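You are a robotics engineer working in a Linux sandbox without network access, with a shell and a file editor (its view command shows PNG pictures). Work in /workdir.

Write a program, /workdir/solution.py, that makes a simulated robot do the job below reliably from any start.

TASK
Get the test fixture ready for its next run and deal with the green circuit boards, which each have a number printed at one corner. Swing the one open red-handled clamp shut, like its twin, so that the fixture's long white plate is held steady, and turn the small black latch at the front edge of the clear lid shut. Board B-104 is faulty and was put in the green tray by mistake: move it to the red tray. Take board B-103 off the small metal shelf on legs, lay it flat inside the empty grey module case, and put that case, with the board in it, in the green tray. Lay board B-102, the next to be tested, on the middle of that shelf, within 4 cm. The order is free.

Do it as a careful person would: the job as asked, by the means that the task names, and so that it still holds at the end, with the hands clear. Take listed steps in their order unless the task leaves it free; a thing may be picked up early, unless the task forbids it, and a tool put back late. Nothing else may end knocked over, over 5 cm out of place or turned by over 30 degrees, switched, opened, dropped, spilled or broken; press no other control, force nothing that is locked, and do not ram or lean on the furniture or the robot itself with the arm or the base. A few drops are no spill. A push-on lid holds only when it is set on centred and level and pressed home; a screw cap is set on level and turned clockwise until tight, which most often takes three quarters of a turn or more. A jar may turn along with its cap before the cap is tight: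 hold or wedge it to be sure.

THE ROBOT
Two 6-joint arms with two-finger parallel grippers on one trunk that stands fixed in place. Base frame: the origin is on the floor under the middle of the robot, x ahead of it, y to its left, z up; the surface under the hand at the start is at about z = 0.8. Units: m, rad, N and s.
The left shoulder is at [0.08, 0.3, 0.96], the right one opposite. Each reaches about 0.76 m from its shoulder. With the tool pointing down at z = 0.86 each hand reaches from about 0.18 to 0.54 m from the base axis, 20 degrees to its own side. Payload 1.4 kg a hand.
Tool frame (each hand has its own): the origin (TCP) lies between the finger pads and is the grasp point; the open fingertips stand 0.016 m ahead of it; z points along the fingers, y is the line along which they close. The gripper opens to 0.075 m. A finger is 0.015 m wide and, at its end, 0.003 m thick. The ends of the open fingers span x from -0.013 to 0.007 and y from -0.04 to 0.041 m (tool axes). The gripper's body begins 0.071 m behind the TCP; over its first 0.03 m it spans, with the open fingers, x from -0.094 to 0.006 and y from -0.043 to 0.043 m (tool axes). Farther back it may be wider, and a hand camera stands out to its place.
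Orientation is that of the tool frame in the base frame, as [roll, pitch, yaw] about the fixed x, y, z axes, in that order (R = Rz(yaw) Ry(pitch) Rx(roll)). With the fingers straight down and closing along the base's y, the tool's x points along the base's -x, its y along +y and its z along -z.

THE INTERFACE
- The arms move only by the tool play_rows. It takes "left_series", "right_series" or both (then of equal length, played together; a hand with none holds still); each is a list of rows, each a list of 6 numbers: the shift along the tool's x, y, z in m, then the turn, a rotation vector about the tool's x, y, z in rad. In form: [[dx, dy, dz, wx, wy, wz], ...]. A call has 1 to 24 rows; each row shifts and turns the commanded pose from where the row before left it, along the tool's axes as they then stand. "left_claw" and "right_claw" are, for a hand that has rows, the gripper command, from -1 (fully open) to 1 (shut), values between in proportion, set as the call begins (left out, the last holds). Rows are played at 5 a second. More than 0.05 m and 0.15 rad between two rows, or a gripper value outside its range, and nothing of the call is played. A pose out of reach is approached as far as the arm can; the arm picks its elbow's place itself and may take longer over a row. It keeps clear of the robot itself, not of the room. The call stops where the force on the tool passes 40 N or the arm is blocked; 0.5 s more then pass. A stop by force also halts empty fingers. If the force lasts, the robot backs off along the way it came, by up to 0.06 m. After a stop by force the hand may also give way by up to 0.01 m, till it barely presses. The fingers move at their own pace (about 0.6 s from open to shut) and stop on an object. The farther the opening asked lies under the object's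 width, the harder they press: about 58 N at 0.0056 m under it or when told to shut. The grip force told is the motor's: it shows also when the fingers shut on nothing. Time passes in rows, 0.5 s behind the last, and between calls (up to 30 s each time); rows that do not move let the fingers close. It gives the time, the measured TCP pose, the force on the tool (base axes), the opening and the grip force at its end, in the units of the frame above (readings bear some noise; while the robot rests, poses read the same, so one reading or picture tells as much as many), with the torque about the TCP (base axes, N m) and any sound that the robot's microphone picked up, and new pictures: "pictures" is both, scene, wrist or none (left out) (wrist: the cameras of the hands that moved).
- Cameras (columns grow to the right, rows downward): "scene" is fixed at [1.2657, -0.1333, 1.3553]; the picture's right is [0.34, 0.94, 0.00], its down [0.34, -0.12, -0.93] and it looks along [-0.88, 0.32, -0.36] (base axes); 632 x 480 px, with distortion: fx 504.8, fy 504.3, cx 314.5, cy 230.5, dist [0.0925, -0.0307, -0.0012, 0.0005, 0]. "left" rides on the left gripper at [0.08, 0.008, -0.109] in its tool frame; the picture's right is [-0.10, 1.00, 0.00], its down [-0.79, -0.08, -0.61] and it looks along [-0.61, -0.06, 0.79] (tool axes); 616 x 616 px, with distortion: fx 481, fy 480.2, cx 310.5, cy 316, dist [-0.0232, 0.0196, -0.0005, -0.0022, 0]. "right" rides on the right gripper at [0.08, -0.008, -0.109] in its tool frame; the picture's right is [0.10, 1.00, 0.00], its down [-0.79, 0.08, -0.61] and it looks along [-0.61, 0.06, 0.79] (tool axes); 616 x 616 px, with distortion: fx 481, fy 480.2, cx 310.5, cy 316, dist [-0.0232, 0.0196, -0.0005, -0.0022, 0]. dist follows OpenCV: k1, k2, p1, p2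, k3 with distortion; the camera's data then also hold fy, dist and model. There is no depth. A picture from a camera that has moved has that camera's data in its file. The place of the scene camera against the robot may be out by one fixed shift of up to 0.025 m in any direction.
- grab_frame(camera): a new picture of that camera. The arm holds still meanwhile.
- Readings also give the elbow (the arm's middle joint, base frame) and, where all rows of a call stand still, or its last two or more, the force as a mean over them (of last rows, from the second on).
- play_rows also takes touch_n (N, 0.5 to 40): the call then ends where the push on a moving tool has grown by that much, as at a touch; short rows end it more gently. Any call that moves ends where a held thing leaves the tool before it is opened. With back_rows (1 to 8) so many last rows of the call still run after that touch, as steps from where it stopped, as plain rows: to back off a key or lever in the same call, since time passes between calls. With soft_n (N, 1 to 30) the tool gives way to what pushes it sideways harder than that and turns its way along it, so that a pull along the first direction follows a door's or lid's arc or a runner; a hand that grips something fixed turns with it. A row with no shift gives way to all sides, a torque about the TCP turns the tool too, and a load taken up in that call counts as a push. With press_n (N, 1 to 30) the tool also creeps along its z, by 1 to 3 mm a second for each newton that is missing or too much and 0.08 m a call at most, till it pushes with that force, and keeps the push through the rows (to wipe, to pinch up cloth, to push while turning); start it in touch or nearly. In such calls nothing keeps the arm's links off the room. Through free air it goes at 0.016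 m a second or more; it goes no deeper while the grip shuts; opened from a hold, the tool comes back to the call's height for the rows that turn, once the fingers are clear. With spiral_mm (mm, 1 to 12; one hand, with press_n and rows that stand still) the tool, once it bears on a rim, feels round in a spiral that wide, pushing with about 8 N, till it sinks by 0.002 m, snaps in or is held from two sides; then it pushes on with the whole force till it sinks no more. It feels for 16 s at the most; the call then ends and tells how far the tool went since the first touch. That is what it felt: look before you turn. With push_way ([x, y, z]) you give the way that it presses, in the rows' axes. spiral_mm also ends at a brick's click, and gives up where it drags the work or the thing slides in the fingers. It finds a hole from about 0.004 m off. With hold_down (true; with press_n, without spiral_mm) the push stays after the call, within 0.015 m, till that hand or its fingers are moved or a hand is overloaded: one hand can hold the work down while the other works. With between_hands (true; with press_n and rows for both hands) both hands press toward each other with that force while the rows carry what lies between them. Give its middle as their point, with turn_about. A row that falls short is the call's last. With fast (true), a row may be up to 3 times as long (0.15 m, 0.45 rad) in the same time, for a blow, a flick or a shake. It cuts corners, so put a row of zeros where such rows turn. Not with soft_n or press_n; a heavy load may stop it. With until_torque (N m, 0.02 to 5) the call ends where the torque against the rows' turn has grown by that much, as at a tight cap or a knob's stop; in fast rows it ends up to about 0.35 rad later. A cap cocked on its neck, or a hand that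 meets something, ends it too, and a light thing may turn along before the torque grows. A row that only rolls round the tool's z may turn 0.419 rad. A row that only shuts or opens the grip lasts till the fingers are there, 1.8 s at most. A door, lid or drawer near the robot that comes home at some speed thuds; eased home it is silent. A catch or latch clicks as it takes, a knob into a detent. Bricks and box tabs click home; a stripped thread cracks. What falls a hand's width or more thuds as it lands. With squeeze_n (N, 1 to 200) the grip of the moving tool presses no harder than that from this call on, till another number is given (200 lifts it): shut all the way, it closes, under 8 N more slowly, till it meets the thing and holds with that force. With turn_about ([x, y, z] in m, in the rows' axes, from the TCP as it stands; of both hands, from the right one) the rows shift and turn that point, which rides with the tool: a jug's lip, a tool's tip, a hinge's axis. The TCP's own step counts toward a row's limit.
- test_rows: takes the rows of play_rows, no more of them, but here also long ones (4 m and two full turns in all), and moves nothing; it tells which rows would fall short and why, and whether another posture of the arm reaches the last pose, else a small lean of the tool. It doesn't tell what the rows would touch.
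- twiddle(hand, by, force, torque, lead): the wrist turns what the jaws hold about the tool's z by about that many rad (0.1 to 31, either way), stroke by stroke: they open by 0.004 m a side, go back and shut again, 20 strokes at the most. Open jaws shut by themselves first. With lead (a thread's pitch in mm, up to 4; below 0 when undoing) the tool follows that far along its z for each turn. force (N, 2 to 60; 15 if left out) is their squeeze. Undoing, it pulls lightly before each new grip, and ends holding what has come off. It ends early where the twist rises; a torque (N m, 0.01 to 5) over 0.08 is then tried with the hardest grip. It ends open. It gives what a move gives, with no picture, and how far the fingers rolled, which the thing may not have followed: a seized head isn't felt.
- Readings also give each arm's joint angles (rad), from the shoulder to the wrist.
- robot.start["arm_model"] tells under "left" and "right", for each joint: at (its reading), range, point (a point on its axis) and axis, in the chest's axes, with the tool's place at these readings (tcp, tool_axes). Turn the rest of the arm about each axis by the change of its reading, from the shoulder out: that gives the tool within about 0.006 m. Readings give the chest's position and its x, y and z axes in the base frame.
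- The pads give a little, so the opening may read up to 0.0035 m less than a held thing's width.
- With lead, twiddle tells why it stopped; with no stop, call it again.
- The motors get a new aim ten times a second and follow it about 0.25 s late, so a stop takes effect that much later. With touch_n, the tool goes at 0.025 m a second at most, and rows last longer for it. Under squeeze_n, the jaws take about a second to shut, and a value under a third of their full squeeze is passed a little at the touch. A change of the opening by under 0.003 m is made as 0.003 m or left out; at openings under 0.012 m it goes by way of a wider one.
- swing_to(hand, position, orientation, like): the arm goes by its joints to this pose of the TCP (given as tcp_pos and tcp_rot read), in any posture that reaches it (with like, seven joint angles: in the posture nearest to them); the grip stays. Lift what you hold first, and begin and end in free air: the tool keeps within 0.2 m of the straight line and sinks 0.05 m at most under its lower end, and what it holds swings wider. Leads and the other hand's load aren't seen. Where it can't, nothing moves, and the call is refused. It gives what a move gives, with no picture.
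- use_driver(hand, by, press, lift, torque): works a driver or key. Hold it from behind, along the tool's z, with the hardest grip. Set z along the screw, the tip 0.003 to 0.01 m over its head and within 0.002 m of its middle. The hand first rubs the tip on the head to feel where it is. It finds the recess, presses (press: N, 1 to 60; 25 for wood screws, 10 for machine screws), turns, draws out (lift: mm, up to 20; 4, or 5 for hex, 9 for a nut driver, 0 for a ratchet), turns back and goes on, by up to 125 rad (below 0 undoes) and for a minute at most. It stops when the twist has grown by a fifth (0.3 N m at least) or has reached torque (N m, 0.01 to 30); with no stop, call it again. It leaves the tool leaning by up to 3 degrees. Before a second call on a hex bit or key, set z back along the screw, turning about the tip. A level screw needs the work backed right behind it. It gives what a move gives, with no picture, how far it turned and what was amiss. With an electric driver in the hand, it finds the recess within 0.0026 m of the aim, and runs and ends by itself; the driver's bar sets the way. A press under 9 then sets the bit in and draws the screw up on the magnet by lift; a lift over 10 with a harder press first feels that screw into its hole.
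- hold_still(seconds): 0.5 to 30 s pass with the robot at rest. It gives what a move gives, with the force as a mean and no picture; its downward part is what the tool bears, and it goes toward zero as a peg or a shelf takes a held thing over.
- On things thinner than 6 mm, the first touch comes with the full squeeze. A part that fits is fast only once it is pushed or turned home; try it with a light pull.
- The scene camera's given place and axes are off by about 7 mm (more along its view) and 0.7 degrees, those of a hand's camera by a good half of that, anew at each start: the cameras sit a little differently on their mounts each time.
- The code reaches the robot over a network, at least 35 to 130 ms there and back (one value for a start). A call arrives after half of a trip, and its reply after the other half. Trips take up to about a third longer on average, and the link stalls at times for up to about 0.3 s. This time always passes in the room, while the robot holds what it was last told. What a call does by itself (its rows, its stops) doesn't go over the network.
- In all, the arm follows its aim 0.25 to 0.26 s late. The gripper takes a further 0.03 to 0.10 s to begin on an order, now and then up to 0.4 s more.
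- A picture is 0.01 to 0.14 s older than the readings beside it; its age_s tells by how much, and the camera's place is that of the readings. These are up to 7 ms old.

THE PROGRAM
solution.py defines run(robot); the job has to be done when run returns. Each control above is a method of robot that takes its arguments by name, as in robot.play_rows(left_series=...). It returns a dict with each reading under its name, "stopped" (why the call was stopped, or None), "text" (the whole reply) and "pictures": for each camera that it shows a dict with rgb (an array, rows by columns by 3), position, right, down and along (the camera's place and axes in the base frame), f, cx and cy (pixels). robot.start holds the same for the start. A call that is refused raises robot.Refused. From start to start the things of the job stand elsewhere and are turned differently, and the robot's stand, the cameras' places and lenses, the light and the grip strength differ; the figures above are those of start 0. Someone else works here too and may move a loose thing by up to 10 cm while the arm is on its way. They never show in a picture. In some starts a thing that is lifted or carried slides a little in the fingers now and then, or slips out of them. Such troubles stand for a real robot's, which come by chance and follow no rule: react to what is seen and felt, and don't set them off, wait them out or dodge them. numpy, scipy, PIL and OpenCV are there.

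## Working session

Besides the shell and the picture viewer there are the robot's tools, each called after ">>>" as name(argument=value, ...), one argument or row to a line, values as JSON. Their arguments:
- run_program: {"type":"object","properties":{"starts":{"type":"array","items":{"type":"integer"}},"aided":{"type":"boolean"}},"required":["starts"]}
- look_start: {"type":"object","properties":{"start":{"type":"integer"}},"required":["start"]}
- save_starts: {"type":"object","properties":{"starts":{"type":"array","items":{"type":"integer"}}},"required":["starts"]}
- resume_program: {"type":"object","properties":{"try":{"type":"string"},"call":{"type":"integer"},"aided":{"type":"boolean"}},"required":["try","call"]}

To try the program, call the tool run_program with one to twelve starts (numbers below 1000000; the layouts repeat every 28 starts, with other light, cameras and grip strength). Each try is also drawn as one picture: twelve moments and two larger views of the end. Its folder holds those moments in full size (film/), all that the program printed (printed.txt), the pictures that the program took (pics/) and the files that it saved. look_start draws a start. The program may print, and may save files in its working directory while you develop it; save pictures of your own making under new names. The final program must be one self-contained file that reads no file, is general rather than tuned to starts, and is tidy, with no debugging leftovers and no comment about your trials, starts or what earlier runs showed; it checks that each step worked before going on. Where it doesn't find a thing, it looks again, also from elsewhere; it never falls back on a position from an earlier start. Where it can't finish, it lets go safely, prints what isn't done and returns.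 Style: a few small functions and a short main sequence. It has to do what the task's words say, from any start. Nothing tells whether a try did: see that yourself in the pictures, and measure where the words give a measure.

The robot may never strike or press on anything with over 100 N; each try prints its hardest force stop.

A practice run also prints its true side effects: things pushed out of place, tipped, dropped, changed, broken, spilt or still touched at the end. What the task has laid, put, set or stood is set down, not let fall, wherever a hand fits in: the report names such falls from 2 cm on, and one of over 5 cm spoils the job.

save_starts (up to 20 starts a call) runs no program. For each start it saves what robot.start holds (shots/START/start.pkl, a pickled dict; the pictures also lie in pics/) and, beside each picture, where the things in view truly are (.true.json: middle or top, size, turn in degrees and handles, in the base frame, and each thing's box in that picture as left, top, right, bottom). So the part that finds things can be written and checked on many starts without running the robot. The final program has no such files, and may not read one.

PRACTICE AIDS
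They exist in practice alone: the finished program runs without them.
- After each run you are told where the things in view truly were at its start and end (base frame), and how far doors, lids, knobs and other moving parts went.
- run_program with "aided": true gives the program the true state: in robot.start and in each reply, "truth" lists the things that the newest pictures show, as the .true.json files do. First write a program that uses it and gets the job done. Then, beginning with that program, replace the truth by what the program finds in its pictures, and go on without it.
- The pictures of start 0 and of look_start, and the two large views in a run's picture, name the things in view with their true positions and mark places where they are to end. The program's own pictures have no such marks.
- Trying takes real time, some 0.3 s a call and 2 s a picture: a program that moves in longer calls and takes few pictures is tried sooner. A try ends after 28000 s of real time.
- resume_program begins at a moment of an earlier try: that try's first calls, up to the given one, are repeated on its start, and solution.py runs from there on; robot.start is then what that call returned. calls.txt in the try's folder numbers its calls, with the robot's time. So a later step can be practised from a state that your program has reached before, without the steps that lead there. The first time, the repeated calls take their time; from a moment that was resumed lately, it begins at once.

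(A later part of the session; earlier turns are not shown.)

```bash
cd /workdir && ./py dev/show.py 018_start70 84 85 88 && ls runs/018_start70/film | head -20; cat > /tmp/g.sh <<'EOF'
g(){ grep -E "$4" /workdir/runs/$1/notes.txt | sed 's/  */ /g; s/\[ /[/g' | cut -c1-${5:-150} | awk -F'[][]' -v a=$2 -v b=$3 '{n=($2+0>0 && $0 !~ /^>>>/)?$2+0:n} n>=a && n<=b'; }
EOF
. /tmp/g.sh; g 018_start70 115 142 'look#|vantage|>>>|held'; g 018_start74 144 156 'look#|>>>';  g 018_start74 254 266 'look#|>>>'
```

```text
00_0s.png
01_25s.png
02_48s.png
03_103s.png
04_130s.png
05_164s.png
06_218s.png
07_274s.png
08_338s.png
09_422s.png
10_524s.png
11_615s.png
[115] look#42 l B-103 | shelf 0.55/0.65[-3. 1. 1.5]0.5 | B-103 0.69/0.55[-0.8 0.7 0.7]0.5
[117] look#43 l B-103 | shelf 0.77/0.36[-2.9 0.2 0.7]0.3 | B-103 0.65/0.50[-1.9 0.6 1. ]0.6
[124] held 0.52/0.29 [8.3 -0.3 -2.6]
[124] look#44 l None | shelf 0.64/0.31[-3.2 -0.1 0.5]0.2 | HELD tilt 14.0 [-12.1 0.1 -1.6]0.1 tilt1
>>> B-103: the goal is out of reach with this grip
[125] held 0.59/0.26 [5.2 -0. -9. ]
[125] look#45 l None | shelf 0.65/0.31[-4.3 0.1 0.3]0.4 | HELD tilt 15.8 [-21.9 0.1 2.1]0.0 tilt1
[127] held 0.69/0.30 [-14.9 0. 13.1]
[127] look#46 l None | shelf 0.77/0.34[-2.2 0.5 1. ]0.6 | HELD tilt 14.7 [1.9 1.3 2.5]0.5 tilt15
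[129] held 0.52/0.30 [0.1 0.1 -0.1]
[129] look#47 l None | HELD tilt 0.3 [-1.4 1.7 0.1]0.6
[131] held 0.55/0.30 [-0. -0.1 -0.1]
[131] look#48 l None | HELD tilt 0.1 [-0.3 1.6 1. ]0.5
[138] look#49 l B-103 | shelf 0.65/0.45[-4. 0.7 0.5]0.6 | B-103 0.65/0.50[-1.8 0.9 1. ]0.2
[140] look#50 l case | case 0.51/0.72[-5.4 1.6 0.8]0.5
[142] look#51 l B-103 | shelf 0.53/0.57[-2.3 0.7 -0.6]0.8 | B-103 0.67/0.55[-1.2 1.2 -0.2]0.4
[151] look#50 r case | case 0.61/0.57[-5.7 5. 2.1]0.3
[153] look#51 r green tray | green tray 0.61/0.42[-4.6 2.8 0. ]0.1 | case 0.56/0.67[-5.3 3.9 -0.9]0.5
[155] look#52 r case | case 0.51/0.53[-7.7 3.3 0.6]0.3
[255] look#71 l None | HELD tilt 0.1 [-5.5 5.9 2.2]-0.1
>>> B-102: stopped in row 6 (left hand): the held thing left the tool; the commanded pose is now the measured one
[260] look#72 l B-102 | green tray 0.74/0.36[-5.2 2.8 0. ]0.1 | case 0.62/0.55[-5.6 2.3 -0.5]0.3
[262] look#73 l shelf | shelf 0.78/0.75[-7.1 4.8 1.2]0.2
[264] look#74 l B-102 | B-102 0.77/0.63[-6.2 3.9 -0.2]-0.2
```

View /workdir/v/a.png

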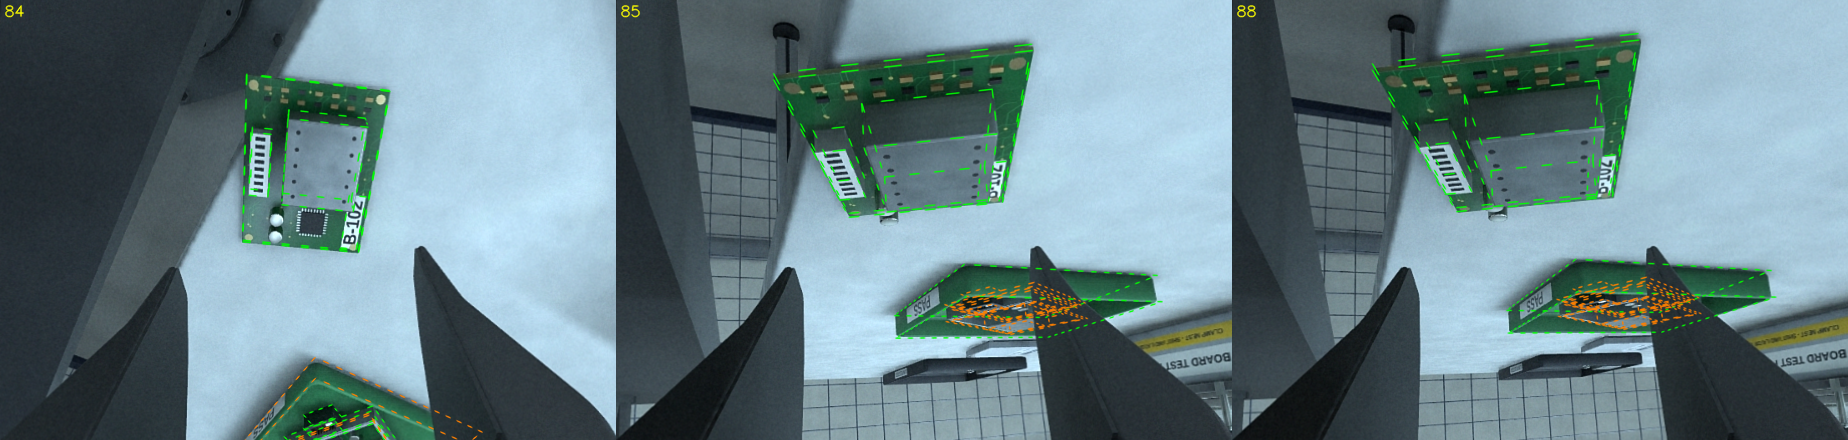

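```bash
cd /workdir; ls; wc -l src/*.py; cat src/p0.py src/p1.py
```

```text
__pycache__
build.py
dev
pics
py
runs
shots
solution.py
src
src_v1
src_v2
src_v3
start0
tbl.py
v
   63 src/p0.py
  228 src/p1.py
  149 src/p2.py
  132 src/p3.py
  105 src/p4.py
  140 src/p5.py
  266 src/p6.py
  141 src/p7.py
   33 src/p8.py
 1257 total
from collections import Counter, namedtuple
from contextlib import suppress
from functools import cache
from itertools import accumulate, product

import cv2
import numpy as np
from scipy.optimize import least_squares
from scipy.sparse.csgraph import dijkstra
from scipy.spatial.transform import Rotation

inv = np.linalg.inv
norm = np.linalg.norm
DEG = np.pi / 180


class Trouble(Exception):
    """A step didn't work out; it may be tried again."""


def pose(xyz=(0, 0, 0), rot=None):
    """Homogeneous transform(s) from position(s) and rotation vector(s)."""
    xyz, rot = np.broadcast_arrays(np.asarray(xyz, float), np.zeros(3) if rot is None else rot)
    T = np.zeros(xyz.shape[:-1] + (4, 4))
    T[..., :3, :3] = Rotation.from_rotvec(rot.reshape(-1, 3).copy()).as_matrix().reshape(xyz.shape + (3,))
    T[..., :3, 3], T[..., 3, 3] = xyz, 1
    return T


def turn(axis, angle):
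    """Turn(s) about the x, y or z axis (0, 1, 2)."""
    i, j = (axis + 1) % 3, (axis + 2) % 3
    T = np.tile(np.eye(4), np.shape(angle) + (1, 1))
    T[..., i, i] = T[..., j, j] = np.cos(angle)
    T[..., j, i], T[..., i, j] = np.sin(angle), -np.sin(angle)
    return T


def shift(x=0., y=0., z=0.):
    T = np.eye(4)
    T[:3, 3] = x, y, z
    return T


def six(T):
    """Position and rotation vector of a transform."""
    rot = Rotation.from_matrix(T[..., :3, :3].reshape(-1, 3, 3)).as_rotvec()
    return np.concatenate([T[..., :3, 3], rot.reshape(T.shape[:-2] + (3,))], -1)


def apply(T, points):
    return np.asarray(points, float) @ np.swapaxes(T[..., :3, :3], -1, -2) + (T[..., None, :3, 3] if T.ndim > 2 else T[:3, 3])


def aim(azimuth, tilt, roll=0.):
    """Tool orientation: leaning from straight down by tilt toward azimuth, rolled about the fingers."""
    return turn(2, azimuth) @ turn(1, np.pi - np.asarray(tilt)) @ turn(2, roll)


def at(xyz, T):
    T = np.array(T)
    T[..., :3, 3] = xyz
    return T
from p0 import *

TABLE, SHELF_TOP = 0.8, 0.961


def pieces(ring, length):
    """Both ends (m) of the pieces of a level rectangle (x0, x1, y0, y1, z in mm)."""
    x0, x1, y0, y1, z = ring[:5]
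    corners = np.array([(x0, y0, z), (x1, y0, z), (x1, y1, z), (x0, y1, z), (x0, y0, z)], float)
    cuts = np.vstack([np.linspace(a, b, int(norm(b - a) / length) + 1, endpoint=False) for a, b in zip(corners, corners[1:])])
    return np.stack([cuts, np.roll(cuts, -1, 0)], 1) / 1000


class Shape:
    """A thing's boxes (x0, x1, y0, y1, z0, z1) and level rectangles of edges (x0, x1, y0, y1, z), in mm.

    The first rectangle is its outline; a sixth number, 1 or -1, keeps only the near or the far edges.
    Further rectangles are named by the colour that lies along them. Posts are both ends of upright edges.
    """

    def __init__(self, boxes, rings, piece=12.3, symmetry=1, rough=False, posts=(), **colours):
        self.boxes, self.rough = np.array(boxes, float).reshape(-1, 3, 2) / 1000, rough
        self.half, self.height = np.array(rings[0][1:4:2]) / 1000, rings[0][4] / 1000
        edges = [(pieces(ring, piece), sum(ring[5:])) for ring in rings] + [(np.reshape(posts, (-1, 2, 3)) / 1000, 0)]
        self.ends = np.vstack([ends for ends, _ in edges])
        self.facing = np.vstack([np.cross(ends[:, 1] - ends[:, 0], (0, 0, side)) for ends, side in edges])
        self.flips, self.twins = turn(2, np.array([0, np.pi] if symmetry == 1 else [0])), turn(2, 2 * np.pi * np.arange(symmetry) / symmetry)
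        self.colours = {name: pieces(ring, piece / 2)[:, 0] for name, ring in colours.items()}

    def nearest_twin(self, T, other):
        """Of the poses that look just like T, the one that is turned most like the other."""
        return max(T @ self.twins, key=lambda twin: twin[:3, 0] @ other[:3, 0])

    def hides(self, T, points):
        """Whether the shape at T lies between the camera and each point (all in the camera's frame)."""
        eye = inv(T)[:3, 3]
        ray = (apply(inv(T), points) - eye)[:, None, :, None] + 1e-12
        t = np.sort((self.boxes + (2e-4, -2e-4) - eye[:, None]) / ray, -1)
        enter, leave = t[..., 0].max(-1), t[..., 1].min(-1)
        return ((enter < leave) & (enter < 1) & (leave > 0)).any(1)


def centred(x, y, *rest):
    return (-x, x, -y, y, *rest)


def walls(x, y, inner_x, inner_y, z):
    return [(-x, x, -y, -inner_y, 0, z), (-x, x, inner_y, y, 0, z), (-x, -inner_x, -y, y, 0, z), (inner_x, x, -y, y, 0, z)]


CAN, CONNECTOR, LABEL = (-12.9, 32.9, -25.9, 13.9), (-12.3, 22.2, 21.8, 32.3), (-44.8, -10, -34.2, -24.3)
BOARD = Shape([centred(47, 36, 0, 2), (*CAN, 2, 17.1), (*CONNECTOR, 2, 10.4), (-40, -21, 12, 20, 2, 11)],
              [centred(47, 36, 2, -1), centred(47, 36, 0, 1), (*CAN, 17.1), (*CAN, 2), (*CONNECTOR, 10.4), (*CONNECTOR, 2), (*LABEL, 2.2)],
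              posts=[((x, y, z), (x, y, z + 7.5)) for x, y, z in product(CAN[:2], CAN[2:], (2, 9.5))], green=centred(43, 33, 2), pale=(-4, 24, -17, 5, 17))
SOCKET = (52.5, 69, -13, 13)
CASE_BOXES = walls(52.2, 41.1, 49, 38, 14.5) + [centred(52.2, 41.1, 0, 1.8), (*SOCKET, 0, 13.5)]
CASE_RINGS = [centred(52.2, 41.1, 14.5), centred(52.2, 41.1, 0, 1), centred(49, 38, 14.5), (*SOCKET, 13.5), (*SOCKET, 0, 1)]
CASE = Shape(CASE_BOXES, CASE_RINGS + [centred(49, 38, 1.8)], pale=centred(30, 20, 2), dark=(56, 67, -11, 11, 13.5))
FULL_CASE = Shape(CASE_BOXES + [centred(33, 26, 0, 19)], CASE_RINGS, dark=(56, 67, -11, 11, 13.5))
SHELF = Shape([centred(64, 63.6, -7.5, -5)], [centred(64, 63.6, 0), centred(64, 63.6, -7.5, 1)], 14, 4, pale=centred(57, 57, 0))
TRAY_BOXES = walls(84.7, 74.5, 80.8, 70.9, 21.5)
TRAY_RINGS = [centred(85, 75, 21.5, -1), centred(85, 75, 0, 1)]
GREEN_TRAY, RED_TRAY = (Shape(TRAY_BOXES, TRAY_RINGS, 12.3, 2, True, **{colour: centred(76, 66, 15)}) for colour in ("green", "red"))


def sample(image, uv):
    flat = uv.astype(np.float32).reshape(len(uv), -1, 2)
    values = cv2.remap(image, flat[..., 0], flat[..., 1], cv2.INTER_LINEAR, borderMode=cv2.BORDER_REPLICATE)
    return values.reshape(uv.shape[:-1] + image.shape[2:])


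class Picture:
    """An undistorted picture of a hand's camera, with the state of the arm that took it."""

    def __init__(self, data, arm):
        self.K = np.array([[data["f"], 0, data["cx"]], [0, data["fy"], data["cy"]], [0, 0, 1]])
        self.rgb = cv2.undistort(data["rgb"], self.K, np.array(data["dist"])).astype(np.float32)
        self.tone = np.sqrt(cv2.GaussianBlur(self.rgb, (0, 0), 0.7) / 255 + 0.02)
        self.arm, self.q, self.gap, self.boards = arm, arm.q, arm.gap, None
        self.mask_hand()

    def camera(self):
        return self.arm.camera(self.q)

    def project(self, points):
        return points[..., :2] / np.maximum(points[..., 2:], 0.01) * np.diag(self.K)[:2] + self.K[:2, 2]

    def mask_hand(self):
        """Mark what the hand leaves free, and balance the colours on the bright part of that."""
        self.free = np.pad(np.ones(np.subtract(self.rgb.shape[:2], 10), np.float32), 5)
        for side in (-1, 1):
            tip, knee, root = ([(x, side * (self.gap / 2 + y), z) for x in (back, .007) for y in (0, thick)]
                               for back, thick, z in [(-.008, .004, .017), (-.025, .009, -.012), (-.094, .027, -.06)])
            body = [(x, side * y, z) for x in (-.094, .007) for y in (-.01, .07) for z in (-.06, -.085)]
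            for part in (tip + knee, knee + root, body):
                hull = cv2.convexHull(self.project(apply(inv(self.arm.lens()), part)).astype(np.int32))
                cv2.fillConvexPoly(self.free, hull, 0)
                cv2.polylines(self.free, [hull], True, 0, 6)
        pixels = self.rgb[self.free > 0][::20]
        self.white = np.median(pixels[pixels.min(1) >= np.percentile(pixels.min(1), 70)], 0)

    def shows(self, shape, T):
        """Whether a fair share of the shape at T (camera frame) has the colours that it should have."""
        for colour, points in shape.colours.items():
            uv = self.project(apply(T, points))
            seen = (sample(self.free, uv) > 0.5) & ~shape.hides(T, apply(T, points))
            if coloured(sample(self.rgb, uv)[seen] / self.white, colour).sum() < 0.3 * seen.sum() - 0.5:
                return False
        return True


def coloured(rgb, colour):
    r, g, b = np.moveaxis(rgb + 0.02, -1, 0)
    red, green, dark = r > 1.5 * g, g > 1.13 * np.sqrt(r * b), r + g + b < 1.25
    return {"red": red, "green": green, "dark": dark, "pale": ~(red | green | dark)}[colour]


def edges_in_view(pic, shape, T, others):
    """Which edge pieces of the shape at T the picture shows."""
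    a, b = (apply(T, shape.ends[:, i]) for i in (0, 1))
    seen = (((inv(T)[:3, 3] - shape.ends.mean(1)) * shape.facing).sum(1) >= 0) & (norm(pic.project(b) - pic.project(a), axis=1) > 3)
    for points in (0.9 * a + 0.1 * b, 0.1 * a + 0.9 * b):
        seen &= (sample(pic.free, pic.project(points)) > 0.9) & ~shape.hides(T, points)
        for other, where in others:
            seen &= ~other.hides(where, points)
    return seen


def edge_contrasts(pic, shape, T, others, reach):
    """For each edge piece in view: the contrast across it, and how it moves (px) with the shape's pose."""
    ends = shape.ends[edges_in_view(pic, shape, T, others)]
    if len(ends) < (0.13 if shape.rough else 0.2) * len(shape.ends):
        return None, None
    a, b, mid = pic.project(apply(T, ends[:, 0])), pic.project(apply(T, ends[:, 1])), ends.mean(1)
    normal = (b - a)[:, ::-1] * (1, -1) / norm(b - a, axis=1)[:, None]
    along = a[:, None] + (b - a)[:, None] * np.linspace(0.1, 0.9, 9)[:, None]
    scale = max(1, 0.28 / T[2, 3])
    tone = sample(pic.tone, along[:, :, None] + normal[:, None, None] * np.arange(-reach - 0.5, reach + 1, 0.5)[:, None] * scale)
    step = np.sort(tone[:, :, 2:] - tone[:, :, :-2], 1)[:, 2:-2].mean(1)
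    moved = pic.project(apply(T @ pose(np.eye(6)[:, :3] * 1e-5, np.eye(6)[:, 3:] * 1e-5), mid))
    pic.dbg = (a, b)  #DEV
    return norm(step, axis=2), ((moved - pic.project(apply(T, mid))) * normal).sum(2).T / 1e-5 / scale


def edge_peaks(contrast, faint):
    """Strength (0 to 1) and offset (px) of each local maximum of the contrast."""
    left, mid, right = contrast[:, :-2], contrast[:, 1:-1], contrast[:, 2:]
    strength = np.where((mid > left) & (mid >= right), mid ** 2 / (mid ** 2 + faint ** 2 + (0.25 * mid.max(1, keepdims=True)) ** 2), 0)
    offset = np.arange(mid.shape[1]) - (mid.shape[1] - 1) / 2 + 0.5 * (left - right) / np.minimum(left - 2 * mid + right, -1e-9)
    return strength, np.where(strength > 0, offset / 2, 99)


def likely_step(strength, J, off, spread, width):
    """The change of pose that lays the most edge pieces on peaks, by ever narrower random tries."""
    rng, mean, cov = np.random.default_rng(0), np.zeros(6), np.diag(spread * width) ** 2
    near = np.lib.stride_tricks.sliding_window_view(np.pad(strength, ((0, 0), (12, 12))), 25, 1)
    for blur in np.array((3, 2.5, 2, 1.5, 1.2, 1, 0.8)) * max(width, 0.6):
        table = (near * np.exp(-0.5 * (np.arange(-12, 13) / 2 / blur) ** 2)).max(-1)
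        tries = rng.multivariate_normal(mean, cov, 1500)
        column = np.clip(np.rint(2 * tries @ J.T).astype(int) + table.shape[1] // 2, 0, table.shape[1] - 1)
        score = table[np.arange(len(J)), column].sum(1) - 0.3 * (((tries + off) / spread) ** 2).sum(1)
        best = tries[np.argsort(-score)[:40]]
        mean, cov = best[:10].mean(0), np.cov(best.T) * 1.3
    return mean


Fit = namedtuple("Fit", "score pose information share")
NO_FIT = Fit(0, None, None, 0)


def fit_edges(pic, shape, guess, spread, others=(), colours=True):
    """The shape's pose in the camera's frame near the guess; the score is the share of its edges that were found."""
    T, spread = guess, np.array(spread)
    for width, blur in ((1, 0), (0.3, 0), (0, 1.5), (0, 1), (0, 0.7), (0, 0.7)):
        contrast, J = edge_contrasts(pic, shape, T, others, 30 if width else 12)
        if J is None:
            return NO_FIT
        (strength, offsets), off = edge_peaks(contrast, 0.06 if shape.rough else 0.012), six(inv(guess) @ T)
        if width:
            step = likely_step(strength, J, off, spread, width)
        else:
            weight = strength * np.exp(-0.5 * (offsets / blur) ** 2)
            offset, weight = offsets[np.arange(len(J)), weight.argmax(1)], weight.max(1)
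            information = 4 * J.T @ (J * weight[:, None])
            step = np.linalg.solve(information + np.diag(spread ** -2), 4 * J.T @ (weight * offset) - off / spread ** 2)
        T = T @ pose(step[:3], step[3:])
    pic.dbgw = weight  #DEV
    chance = np.mean([(strength * np.exp(-0.5 * ((offsets - aside) / blur) ** 2)).max(1) for aside in (-10, -8, -6, -4, 4, 6, 8, 10)])
    score = (weight.mean() - chance) / (1 - chance) * (not colours or pic.shows(shape, T))
    return Fit(score, T, information + np.diag([0.05 ** -2] * 3 + [0.5 ** -2] * 3), len(J) / len(shape.ends))


def outline_places(pic, shape, z):
    """Likely places for the shape on a surface at height z, from its outline in views from above."""
    camera, cell, found = pic.camera(), shape.half[0] / 19, []
    ray = camera[:3, :3] @ (0, -0.15, 1)
    centre = camera[:3, 3] + ray * np.clip((z - camera[2, 3]) / min(ray[2], -0.1), 0, 0.6)
    x, y = np.mgrid[-0.28:0.28:cell, -0.28:0.28:cell]
    grid = np.stack([x, y, 0 * x + shape.height], -1)
    nx, ny = np.rint(shape.half / cell).astype(int)
    for yaw in np.arange(0, 180, 6) * DEG:
        frame = shift(*centre[:2], z) @ turn(2, yaw)
        uv = pic.project(apply(inv(camera) @ frame, grid))
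        view, free = sample(pic.tone, uv), cv2.erode(sample(pic.free, uv), None)
        gx, gy = (cv2.transform(cv2.Sobel(view, -1, *d) ** 2, np.ones((1, 3))) for d in ((0, 1), (1, 0)))
        sides = []
        for across, along, axis, n, size in ((gx, gy, 0, nx, (2 * ny, 1)), (gy, gx, 1, ny, (1, 2 * nx))):
            line = cv2.blur(np.where(free > 0.9, across / (across + 6 * along + 0.01), 0.25), size)
            line = cv2.dilate(line, np.ones((3, 1) if axis == 0 else (1, 3)))
            sides += [np.roll(line, n, axis), np.roll(line, -n, axis)]
        score = np.prod(sides, 0) * free
        for i, j in np.argwhere((score == cv2.dilate(score, np.ones((21, 21)))) & (score > 0.02)):
            found.append((score[i, j], frame @ shift(*grid[i, j, :2])))
    places = []
    for _, T in sorted(found, key=lambda f: -f[0]):
        if len(places) < 4 and not any(alike(T, P, 0.015, 0.15) for P in places) and any(pic.shows(shape, inv(camera) @ T @ flip) for flip in shape.flips):
            places.append(T)
    return places


def alike(A, B, distance, angle):
    return norm(A[:3, 3] - B[:3, 3]) < distance and norm(six(inv(A) @ B)[3:]) < angle


def search(pic, shape, z, spread, others=()):
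    """The fits of the shape on a surface at about height z, the best first."""
    fits = [fit_edges(pic, shape, inv(pic.camera()) @ place @ flip, spread, others) for place in outline_places(pic, shape, z) for flip in shape.flips]
    return sorted((fit for fit in fits if fit.score > 0.35), key=lambda f: -f.score)
```

```bash
cd /workdir; cat src/p2.py src/p3.py
```

```text
from p1 import *

ERRORS = np.array([.01, .02, .02, .04, .04, .04, .01, .005, .005, .005, .02, .002, .002, .002, .003, .007, .007, .007])
BACKLASH = np.array([.002, 0, 0, 0, .0014, 0])
FRICTION, FRICTION_PER_M = np.array([.0035, .002, .006, .003, .005, .005]), np.array([0, .02, 0, 0, 0, 0])


class Arm:
    """One arm: its kinematics, corrected by the errors found so far, and its moves.

    Joints: azimuth, three pitches, wrist yaw, roll. Errors: joint offsets, base shift and turn, hand shift, camera turn.
    """

    def __init__(self, robot, side):
        self.robot, self.side, self.errors, self.lag = robot, side, np.zeros(len(ERRORS)), np.zeros(6)
        self.held, self.clicks = None, 0
        model, chest, real = robot.start["arm_model"][side], robot.start["chest position"], [0, 1, 3, 4, 5, 6]
        p, axis = np.array(model["point"])[real] + chest, np.array(model["axis"])[real]
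        s = np.sign(axis[0, 2])
        self.sign, self.zero = np.array([s, 1, 1, 1, s, s]), np.array([0, 0, 0, 0, np.pi / 2, 0])
        self.limits = np.sort((np.array(model["range"])[real] - self.zero[:, None]) * self.sign[:, None])
        wrist, q = p[5] + axis[5] * ((p[4] - p[5]) @ axis[5]), self.angles(model["at"])
        self.base = np.r_[p[0, :2], p[1, 2]]
        self.length = [norm(b - a) for a, b in zip([self.base, *p[1:4]], [*p[1:4], wrist])]
        self.bend = q[1] + q[2] - np.arccos((p[3, 2] - p[2, 2]) / self.length[2])
        self.hand = shift(*np.array(model["tool_axes"]) @ (np.add(model["tcp"], chest) - wrist))
        self.q = self.angles(robot.start[side + "_joint angles"])
        self.read(robot.start)
        data = robot.start["pictures"][side]
        axes = Rotation.from_matrix(np.c_[data["right"], data["down"], data["along"]])
        self.mount = inv(self.tool()) @ pose(data["position"], axes.as_rotvec())

    def angles(self, reading):
        return (np.array(reading)[[0, 1, 3, 4, 5, 6]] - self.zero) * self.sign

    def read(self, reply):
        motors = self.angles(reply[self.side + "_joint angles"])
        self.q, self.gap = np.clip(self.q, motors - BACKLASH, motors + BACKLASH), reply[self.side + "_finger_gap"]

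    def frames(self, q, errors=None):
        """Frames of elbow, wrist pitch, wrist centre and tool at these joint readings."""
        errors, (l0, l1, l2, l3) = self.errors if errors is None else errors, self.length
        q = np.moveaxis(q + errors[..., :6], -1, 0)
        shoulder = pose(self.base + errors[..., 6:9], errors[..., 9:12]) @ turn(2, q[0]) @ shift(x=l0) @ turn(1, q[1])
        elbow = shoulder @ shift(z=l1) @ turn(1, q[2] - self.bend)
        pitch = elbow @ shift(z=l2) @ turn(1, q[3] + self.bend)
        wrist = pitch @ shift(z=l3) @ turn(0, q[4])
        return elbow, pitch, wrist, wrist @ turn(2, q[5]) @ self.hand @ pose(errors[..., 12:15])

    def tool(self):
        return self.frames(self.q)[-1]

    def lens(self, errors=None):
        """The camera in the tool's frame."""
        return pose(rot=(self.errors if errors is None else errors)[..., 15:]) @ self.mount

    def camera(self, q, errors=None):
        return self.frames(q, errors)[-1] @ self.lens(errors)

    def solve(self, T):
        """Joint readings for tool pose(s), and the reach in m that is left (below zero: can't be reached)."""
        l0, l1, l2, l3 = self.length
        T = inv(pose(self.base + self.errors[6:9], self.errors[9:12])) @ T @ inv(self.hand @ pose(self.errors[12:15]))
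        w = T[..., :3, 3]
        azimuth = np.arctan2(w[..., 1], w[..., 0])
        R = turn(2, -azimuth) @ T
        pitch = np.arctan2(R[..., 0, 2], R[..., 2, 2]) % (2 * np.pi)
        r, z = np.hypot(w[..., 0], w[..., 1]) - l0 - l3 * np.sin(pitch), w[..., 2] - l3 * np.cos(pitch)
        d = np.hypot(r, z)
        elbow = np.arccos(np.clip((d * d - l1 * l1 - l2 * l2) / (2 * l1 * l2), -1, 1))
        upper = np.arctan2(r, z) - np.arctan2(l2 * np.sin(elbow), l1 + l2 * np.cos(elbow))
        q = np.stack([azimuth, upper, elbow + self.bend, pitch - upper - elbow - self.bend,
                      -np.arcsin(np.clip(R[..., 1, 2], -1, 1)), np.arctan2(R[..., 1, 0], R[..., 1, 1])], -1) - self.errors[:6]
        play = np.minimum(q - self.limits[:, 0], self.limits[:, 1] - q).min(-1)
        return q, np.minimum(l1 + l2 - d, 0.1 * play)

    def between(self, A, B, step=0.03):
        """Poses from A to B, on an arc about the shoulder and turning evenly."""
        ends = np.array([A, B])[:, :3, 3] - self.base
        ends = np.c_[np.arctan2(ends[:, 1], ends[:, 0]), np.hypot(ends[:, 0], ends[:, 1]), ends[:, 2]]
        start = turn(2, -ends[0, 0]) @ A
        rot, way = six(inv(start) @ turn(2, -ends[1, 0]) @ B)[3:], ends[1] - ends[0]
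        rows = int(max(norm(way * (ends[:, 1].max(), 1, 1)), 0.25 * (norm(rot) + abs(way[0]))) / step) + 1
        t = np.arange(1, rows + 1)[:, None] / rows
        azimuth, r, z = (ends[0] + t * way).T
        return at(self.base + np.c_[r * np.cos(azimuth), r * np.sin(azimuth), z], turn(2, azimuth) @ start @ pose(rot=t * rot))

    def play(self, rows, **options):
        try:
            reply = self.robot.play_rows(**{self.side + "_series": np.asarray(rows).tolist()}, **options)
        except self.robot.Refused as refusal:
            raise Trouble(refusal)
        self.read(reply)
        self.clicks += "click" in reply["text"]
        return reply

    def follow(self, poses, **options):
        """Move through the poses, each joint aimed ahead by as much as its friction holds it back."""
        def ahead(lag, dq):
            return np.where(abs(dq) > 0.004 / len(path), np.sign(dq) * np.maximum(band, lag * np.sign(dq)), lag)

        for first in range(0, len(poses), 22):
            path = np.vstack([self.q, self.solve(poses[first:first + 22])[0]])
            friction = FRICTION + FRICTION_PER_M * norm(poses[first:first + 22][-1, :2, 3] - self.base[:2])
            band = BACKLASH + friction * (1 if len(path) > 2 else 0.65)
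            aims = path + list(accumulate(np.diff(path, axis=0), ahead, initial=self.lag))
            rows = six(inv(self.frames(aims[:-1], 0 * ERRORS)[-1]) @ self.frames(aims[1:], 0 * ERRORS)[-1])
            parts = np.maximum(norm(rows[:, :3], axis=1) / 0.049, norm(rows[:, 3:], axis=1) / 0.149)
            stopped = self.play(np.vstack([rows / np.maximum(parts, 1)[:, None], np.zeros((2, 6))]), **options)["stopped"]
            self.lag = np.clip(aims[-1] - self.q, -friction - 0.007, friction + 0.007) * (not stopped)
            if stopped:
                raise Trouble(stopped)

    def go(self, T, step=0.03, **options):
        self.follow(self.between(self.tool(), T, step), **options)

    def settle(self, T, tolerance, tries=4):
        """Go slowly to T and correct for what friction leaves; returns how far off the tool stays."""
        for _ in range(tries):
            self.go(T, 0.006)
            note("settle", (self.tool() - T)[:3, 3] * 1000, six(inv(T) @ self.tool())[3:] / DEG)  #DEV
            if alike(self.tool(), T, tolerance, 0.015):
                break
        return norm((self.tool() - T)[:3, 3])

    def open_to(self, gap):
        """Open or shut the fingers; a gap of zero grips."""
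        if abs(gap - self.gap) > 0.002:
            self.play(np.zeros((5, 6)), **{self.side + "_claw": float(np.clip(1 - gap / 0.0375, -1, 1))})

    def picture(self):
        return Picture(self.robot.grab_frame(camera=self.side)["pictures"][self.side], self)

    def find_fingertips(self, pics):
        """Shift the camera's mount so that the open fingertips lie where the pictures show them."""
        brightest, seen = np.max([pic.rgb.mean(2) for pic in pics], 0), []
        tips = apply(inv(self.mount), [(0.006, side * (self.gap / 2 + 0.0015), 0.016) for side in (-1, 1)])
        for u, v in pics[0].project(tips).astype(int):
            window = brightest[v - 45:v + 70, u - 45:u + 45]
            dark = window < (np.percentile(window[-20:], 10) + np.median(window[:20])) / 2
            labels = cv2.connectedComponents(dark.astype(np.uint8))[1]
            rows, columns = np.nonzero(labels == np.bincount(labels[-1], dark[-1]).argmax())
            top = rows < rows.min() + 6
            seen.append((u - 45 + columns[top].mean(), v - 48.2 + rows[top].mean()))
        fit = least_squares(lambda t: (pics[0].project(tips - t) - seen).ravel(), np.zeros(3))
        if np.abs(fit.fun).max() < 3 and norm(fit.x) < 0.025:
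            self.mount = self.mount @ shift(*fit.x)
        for pic in pics:
            pic.mask_hand()
from p2 import *

WIDE, NEAR = [.005, .005, .008, .04, .04, .04], [.004, .004, .002, .008, .008, .04]
Sighting = namedtuple("Sighting", "arm q thing pose whitening")


class Thing:
    """A thing where it lies now, with how surely (m) its height is known."""

    def __init__(self, shape, where, slack=0.0005):
        self.shape, self.pose, self.height, self.slack = shape, where, where[2, 3], slack


def levelled(T, z=None):
    return shift(*T[:2, 3], T[2, 3] if z is None else z) @ turn(2, np.arctan2(T[1, 0] - T[0, 1], T[0, 0] + T[1, 1]))


def sighting(pic, thing, fit):
    noise = inv(fit.information) + np.diag([0.0005 + 0.002 * fit.pose[2, 3]] * 3 + [0.004] * 3) ** 2 * (25 if thing.shape.rough else 1)
    return Sighting(pic.arm, pic.q, thing, fit.pose, np.linalg.cholesky(inv(noise)).T)


def calibrate(sightings, doubts=(4, 3)):
    """Fit the arms' errors and the things' poses to all sightings; the odd ones out count for less."""
    n, arms, things = len(ERRORS), *(list(dict.fromkeys(getattr(s, key) for s in sightings)) for key in ("arm", "thing"))
    cuts = np.cumsum([0] + [n] * len(arms) + [6] * len(things))
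    slot = {item: np.arange(a, b) for item, a, b in zip(arms + things, cuts, cuts[1:])}
    nudge = np.eye(n + 7)[:, 1:] * 1e-6
    nudged = pose(nudge[:, n:n + 3], nudge[:, n + 3:])
    for doubt in doubts if sightings else ():
        weights = np.concatenate([ERRORS ** -2] * len(arms) + [np.array([1, 1, t.slack, 10 * t.slack, 10 * t.slack, 10]) ** -2 for t in things])
        H = np.diag(weights)
        g = weights * np.concatenate([arm.errors for arm in arms] + [six(inv(levelled(t.pose, t.height)) @ t.pose) for t in things])
        for s in sightings:
            r = six(inv(s.arm.camera(s.q, s.arm.errors + nudge[:, :n]) @ s.pose) @ s.thing.pose @ nudged) @ s.whitening.T
            J, weight, index = (r[1:] - r[0]) / 1e-6, 1 / (1 + r[0] @ r[0] / doubt ** 2), np.r_[slot[s.arm], slot[s.thing]]
            H[np.ix_(index, index)] += weight * J @ J.T
            g[index] += weight * J @ r[0]
        step = -np.linalg.solve(H, g)
        for arm in arms:
            arm.errors = arm.errors + step[slot[arm]]
        for thing in things:
            thing.pose = thing.pose @ pose(*step[slot[thing]].reshape(2, 3))


def blockers(pic, things, but=None):
    """What may hide an edge, in the camera's frame."""
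    held = [(pic.arm.held.shape, inv(pic.arm.lens()) @ pic.arm.held.pose)] if pic.arm.held else []
    return held + [(thing.shape, inv(pic.camera()) @ thing.pose) for thing in things if thing is not but]


def fit_near(pic, thing, things):
    """The thing's fit where it is thought to be; a fit that strays from there counts as a miss."""
    guess = inv(pic.camera()) @ thing.pose
    if not 0.05 < guess[2, 3] < 0.62:
        return NO_FIT
    fit = fit_edges(pic, thing.shape, guess, NEAR, blockers(pic, things, thing), colours=False)
    return fit if fit.pose is None or alike(guess, fit.pose, 0.008 + 0.015 * guess[2, 3], 0.1) else fit._replace(score=0)


def fit_held(pic):
    """The held thing's fit; between the finger pads it can only slide and swivel, and mostly it stays put."""
    def trust(fit):
        T = lens @ fit.pose
        return fit.score - 50 * norm((held.pinched(T) - T)[:3, 3]) + 0.05 * alike(T, held.pose, 0.0015, 0.02)

    held, lens = pic.arm.held, pic.arm.lens()
    across = np.abs(held.pose[1, :3])
    spread = np.r_[0.004 - 0.0036 * across, 0.005 + 0.06 * across]
    slides = [(0, 0, 0, 0.3), (0, 0, 0, 1), *product((-0.005, 0.003), (0.003, 0.011), (-0.12, 0.12), [1]), (0, 0.006, 0, 1), (0, 0.013, 0, 1)]
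    fits = [fit_edges(pic, held.shape, inv(lens) @ pose((x, 0, z), (0, swivel, 0)) @ held.pinched(held.pose), width * spread, colours=False)
            for x, z, swivel, width in slides]
    return max((fit for fit in fits if fit.score > 0.35), key=trust, default=NO_FIT)


def unclaimed(where, thing, things):
    """Whether no other thing of this one's kind is known to lie there."""
    return not any(alike(other.pose, where, 0.045, 4) for other in things if other.shape is thing.shape and other is not thing)


def fits_around(pic, thing, things):
    """Fits of the thing's shape within a hand's length of its last place, or fallen from there to the table."""
    found = []
    for z in (thing.height, TABLE) if thing.height > TABLE + 0.02 and thing.shape is not SHELF else (thing.height,):
        for fit in search(pic, thing.shape, z, WIDE, blockers(pic, things, thing)):
            where = pic.camera() @ fit.pose
            if fit.share > 0.3 and norm((where - thing.pose)[:2, 3]) < 0.17 and -0.007 < where[2, 3] - z < 0.014 and unclaimed(where, thing, things):
                found.append(fit._replace(pose=thing.shape.nearest_twin(fit.pose, inv(pic.camera()) @ thing.pose)))
    return found


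def best_fit(pic, thing, things):
    """The thing's fit where it was or, if one is clearly better, where it has been moved to."""
    def doubt(fit):
        return 0.1 * (not alike(pic.camera() @ fit.pose, thing.pose, 0.025, 0.3))

    fits = [fit for fit in [fit_near(pic, thing, things), *fits_around(pic, thing, things)] if fit.score and fit.score - doubt(fit) > 0.33]
    return max(fits, key=lambda fit: fit.score * fit.share ** 0.3 - doubt(fit), default=NO_FIT)


def locate(pics, shape, z, things=()):
    """Where the shape lies flat at height z: the places that the pictures vote for, the surest first."""
    votes = []
    for pic in (pic for pic in pics if pic.camera()[2, 3] > z + 0.1):
        for fit in search(pic, shape, z, NEAR, blockers(pic, things)):
            T = pic.camera() @ fit.pose
            if abs(T[2, 3] - z) < 0.012 and T[2, 2] > 0.997:
                votes.append(((fit.score - 0.3) * fit.share, pic, levelled(T, z)))

    def support(T):
        agree = [(vote, pic) for vote, pic, other in votes if alike(shape.nearest_twin(other, T), T, 0.025, 0.15)]
        return sum({pic: vote for vote, pic in sorted(agree, key=lambda a: a[0])}.values())

    places = []
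    for vote, _, T in sorted(votes, key=lambda v: -support(v[2]) - v[0]):
        places += [] if any(alike(T, other, 0.05, 4) for other in places) else [T]
    locate.dbg = [support(T) for T in places]  #DEV
    return places


def calibrate_on_boards(pics):
    """A first calibration, from the boards that the pictures show at about the table's height."""
    boards, sightings = [], []
    for pic in pics:
        pic.boards = search(pic, BOARD, TABLE, WIDE) if pic.boards is None else pic.boards
        for fit in pic.boards:
            place = levelled(pic.camera() @ fit.pose, TABLE + 0.002)
            if fit.score > 0.55 and fit.share > 0.42:
                boards += [] if any(alike(b.pose, place, 0.07, 0.3) for b in boards) else [Thing(BOARD, place, 0.002)]
                sightings.append(sighting(pic, min(boards, key=lambda b: norm(b.pose - place)), fit))
    calibrate(sightings, (100, 30, 10, 5, 3, 3))
    return sightings
```

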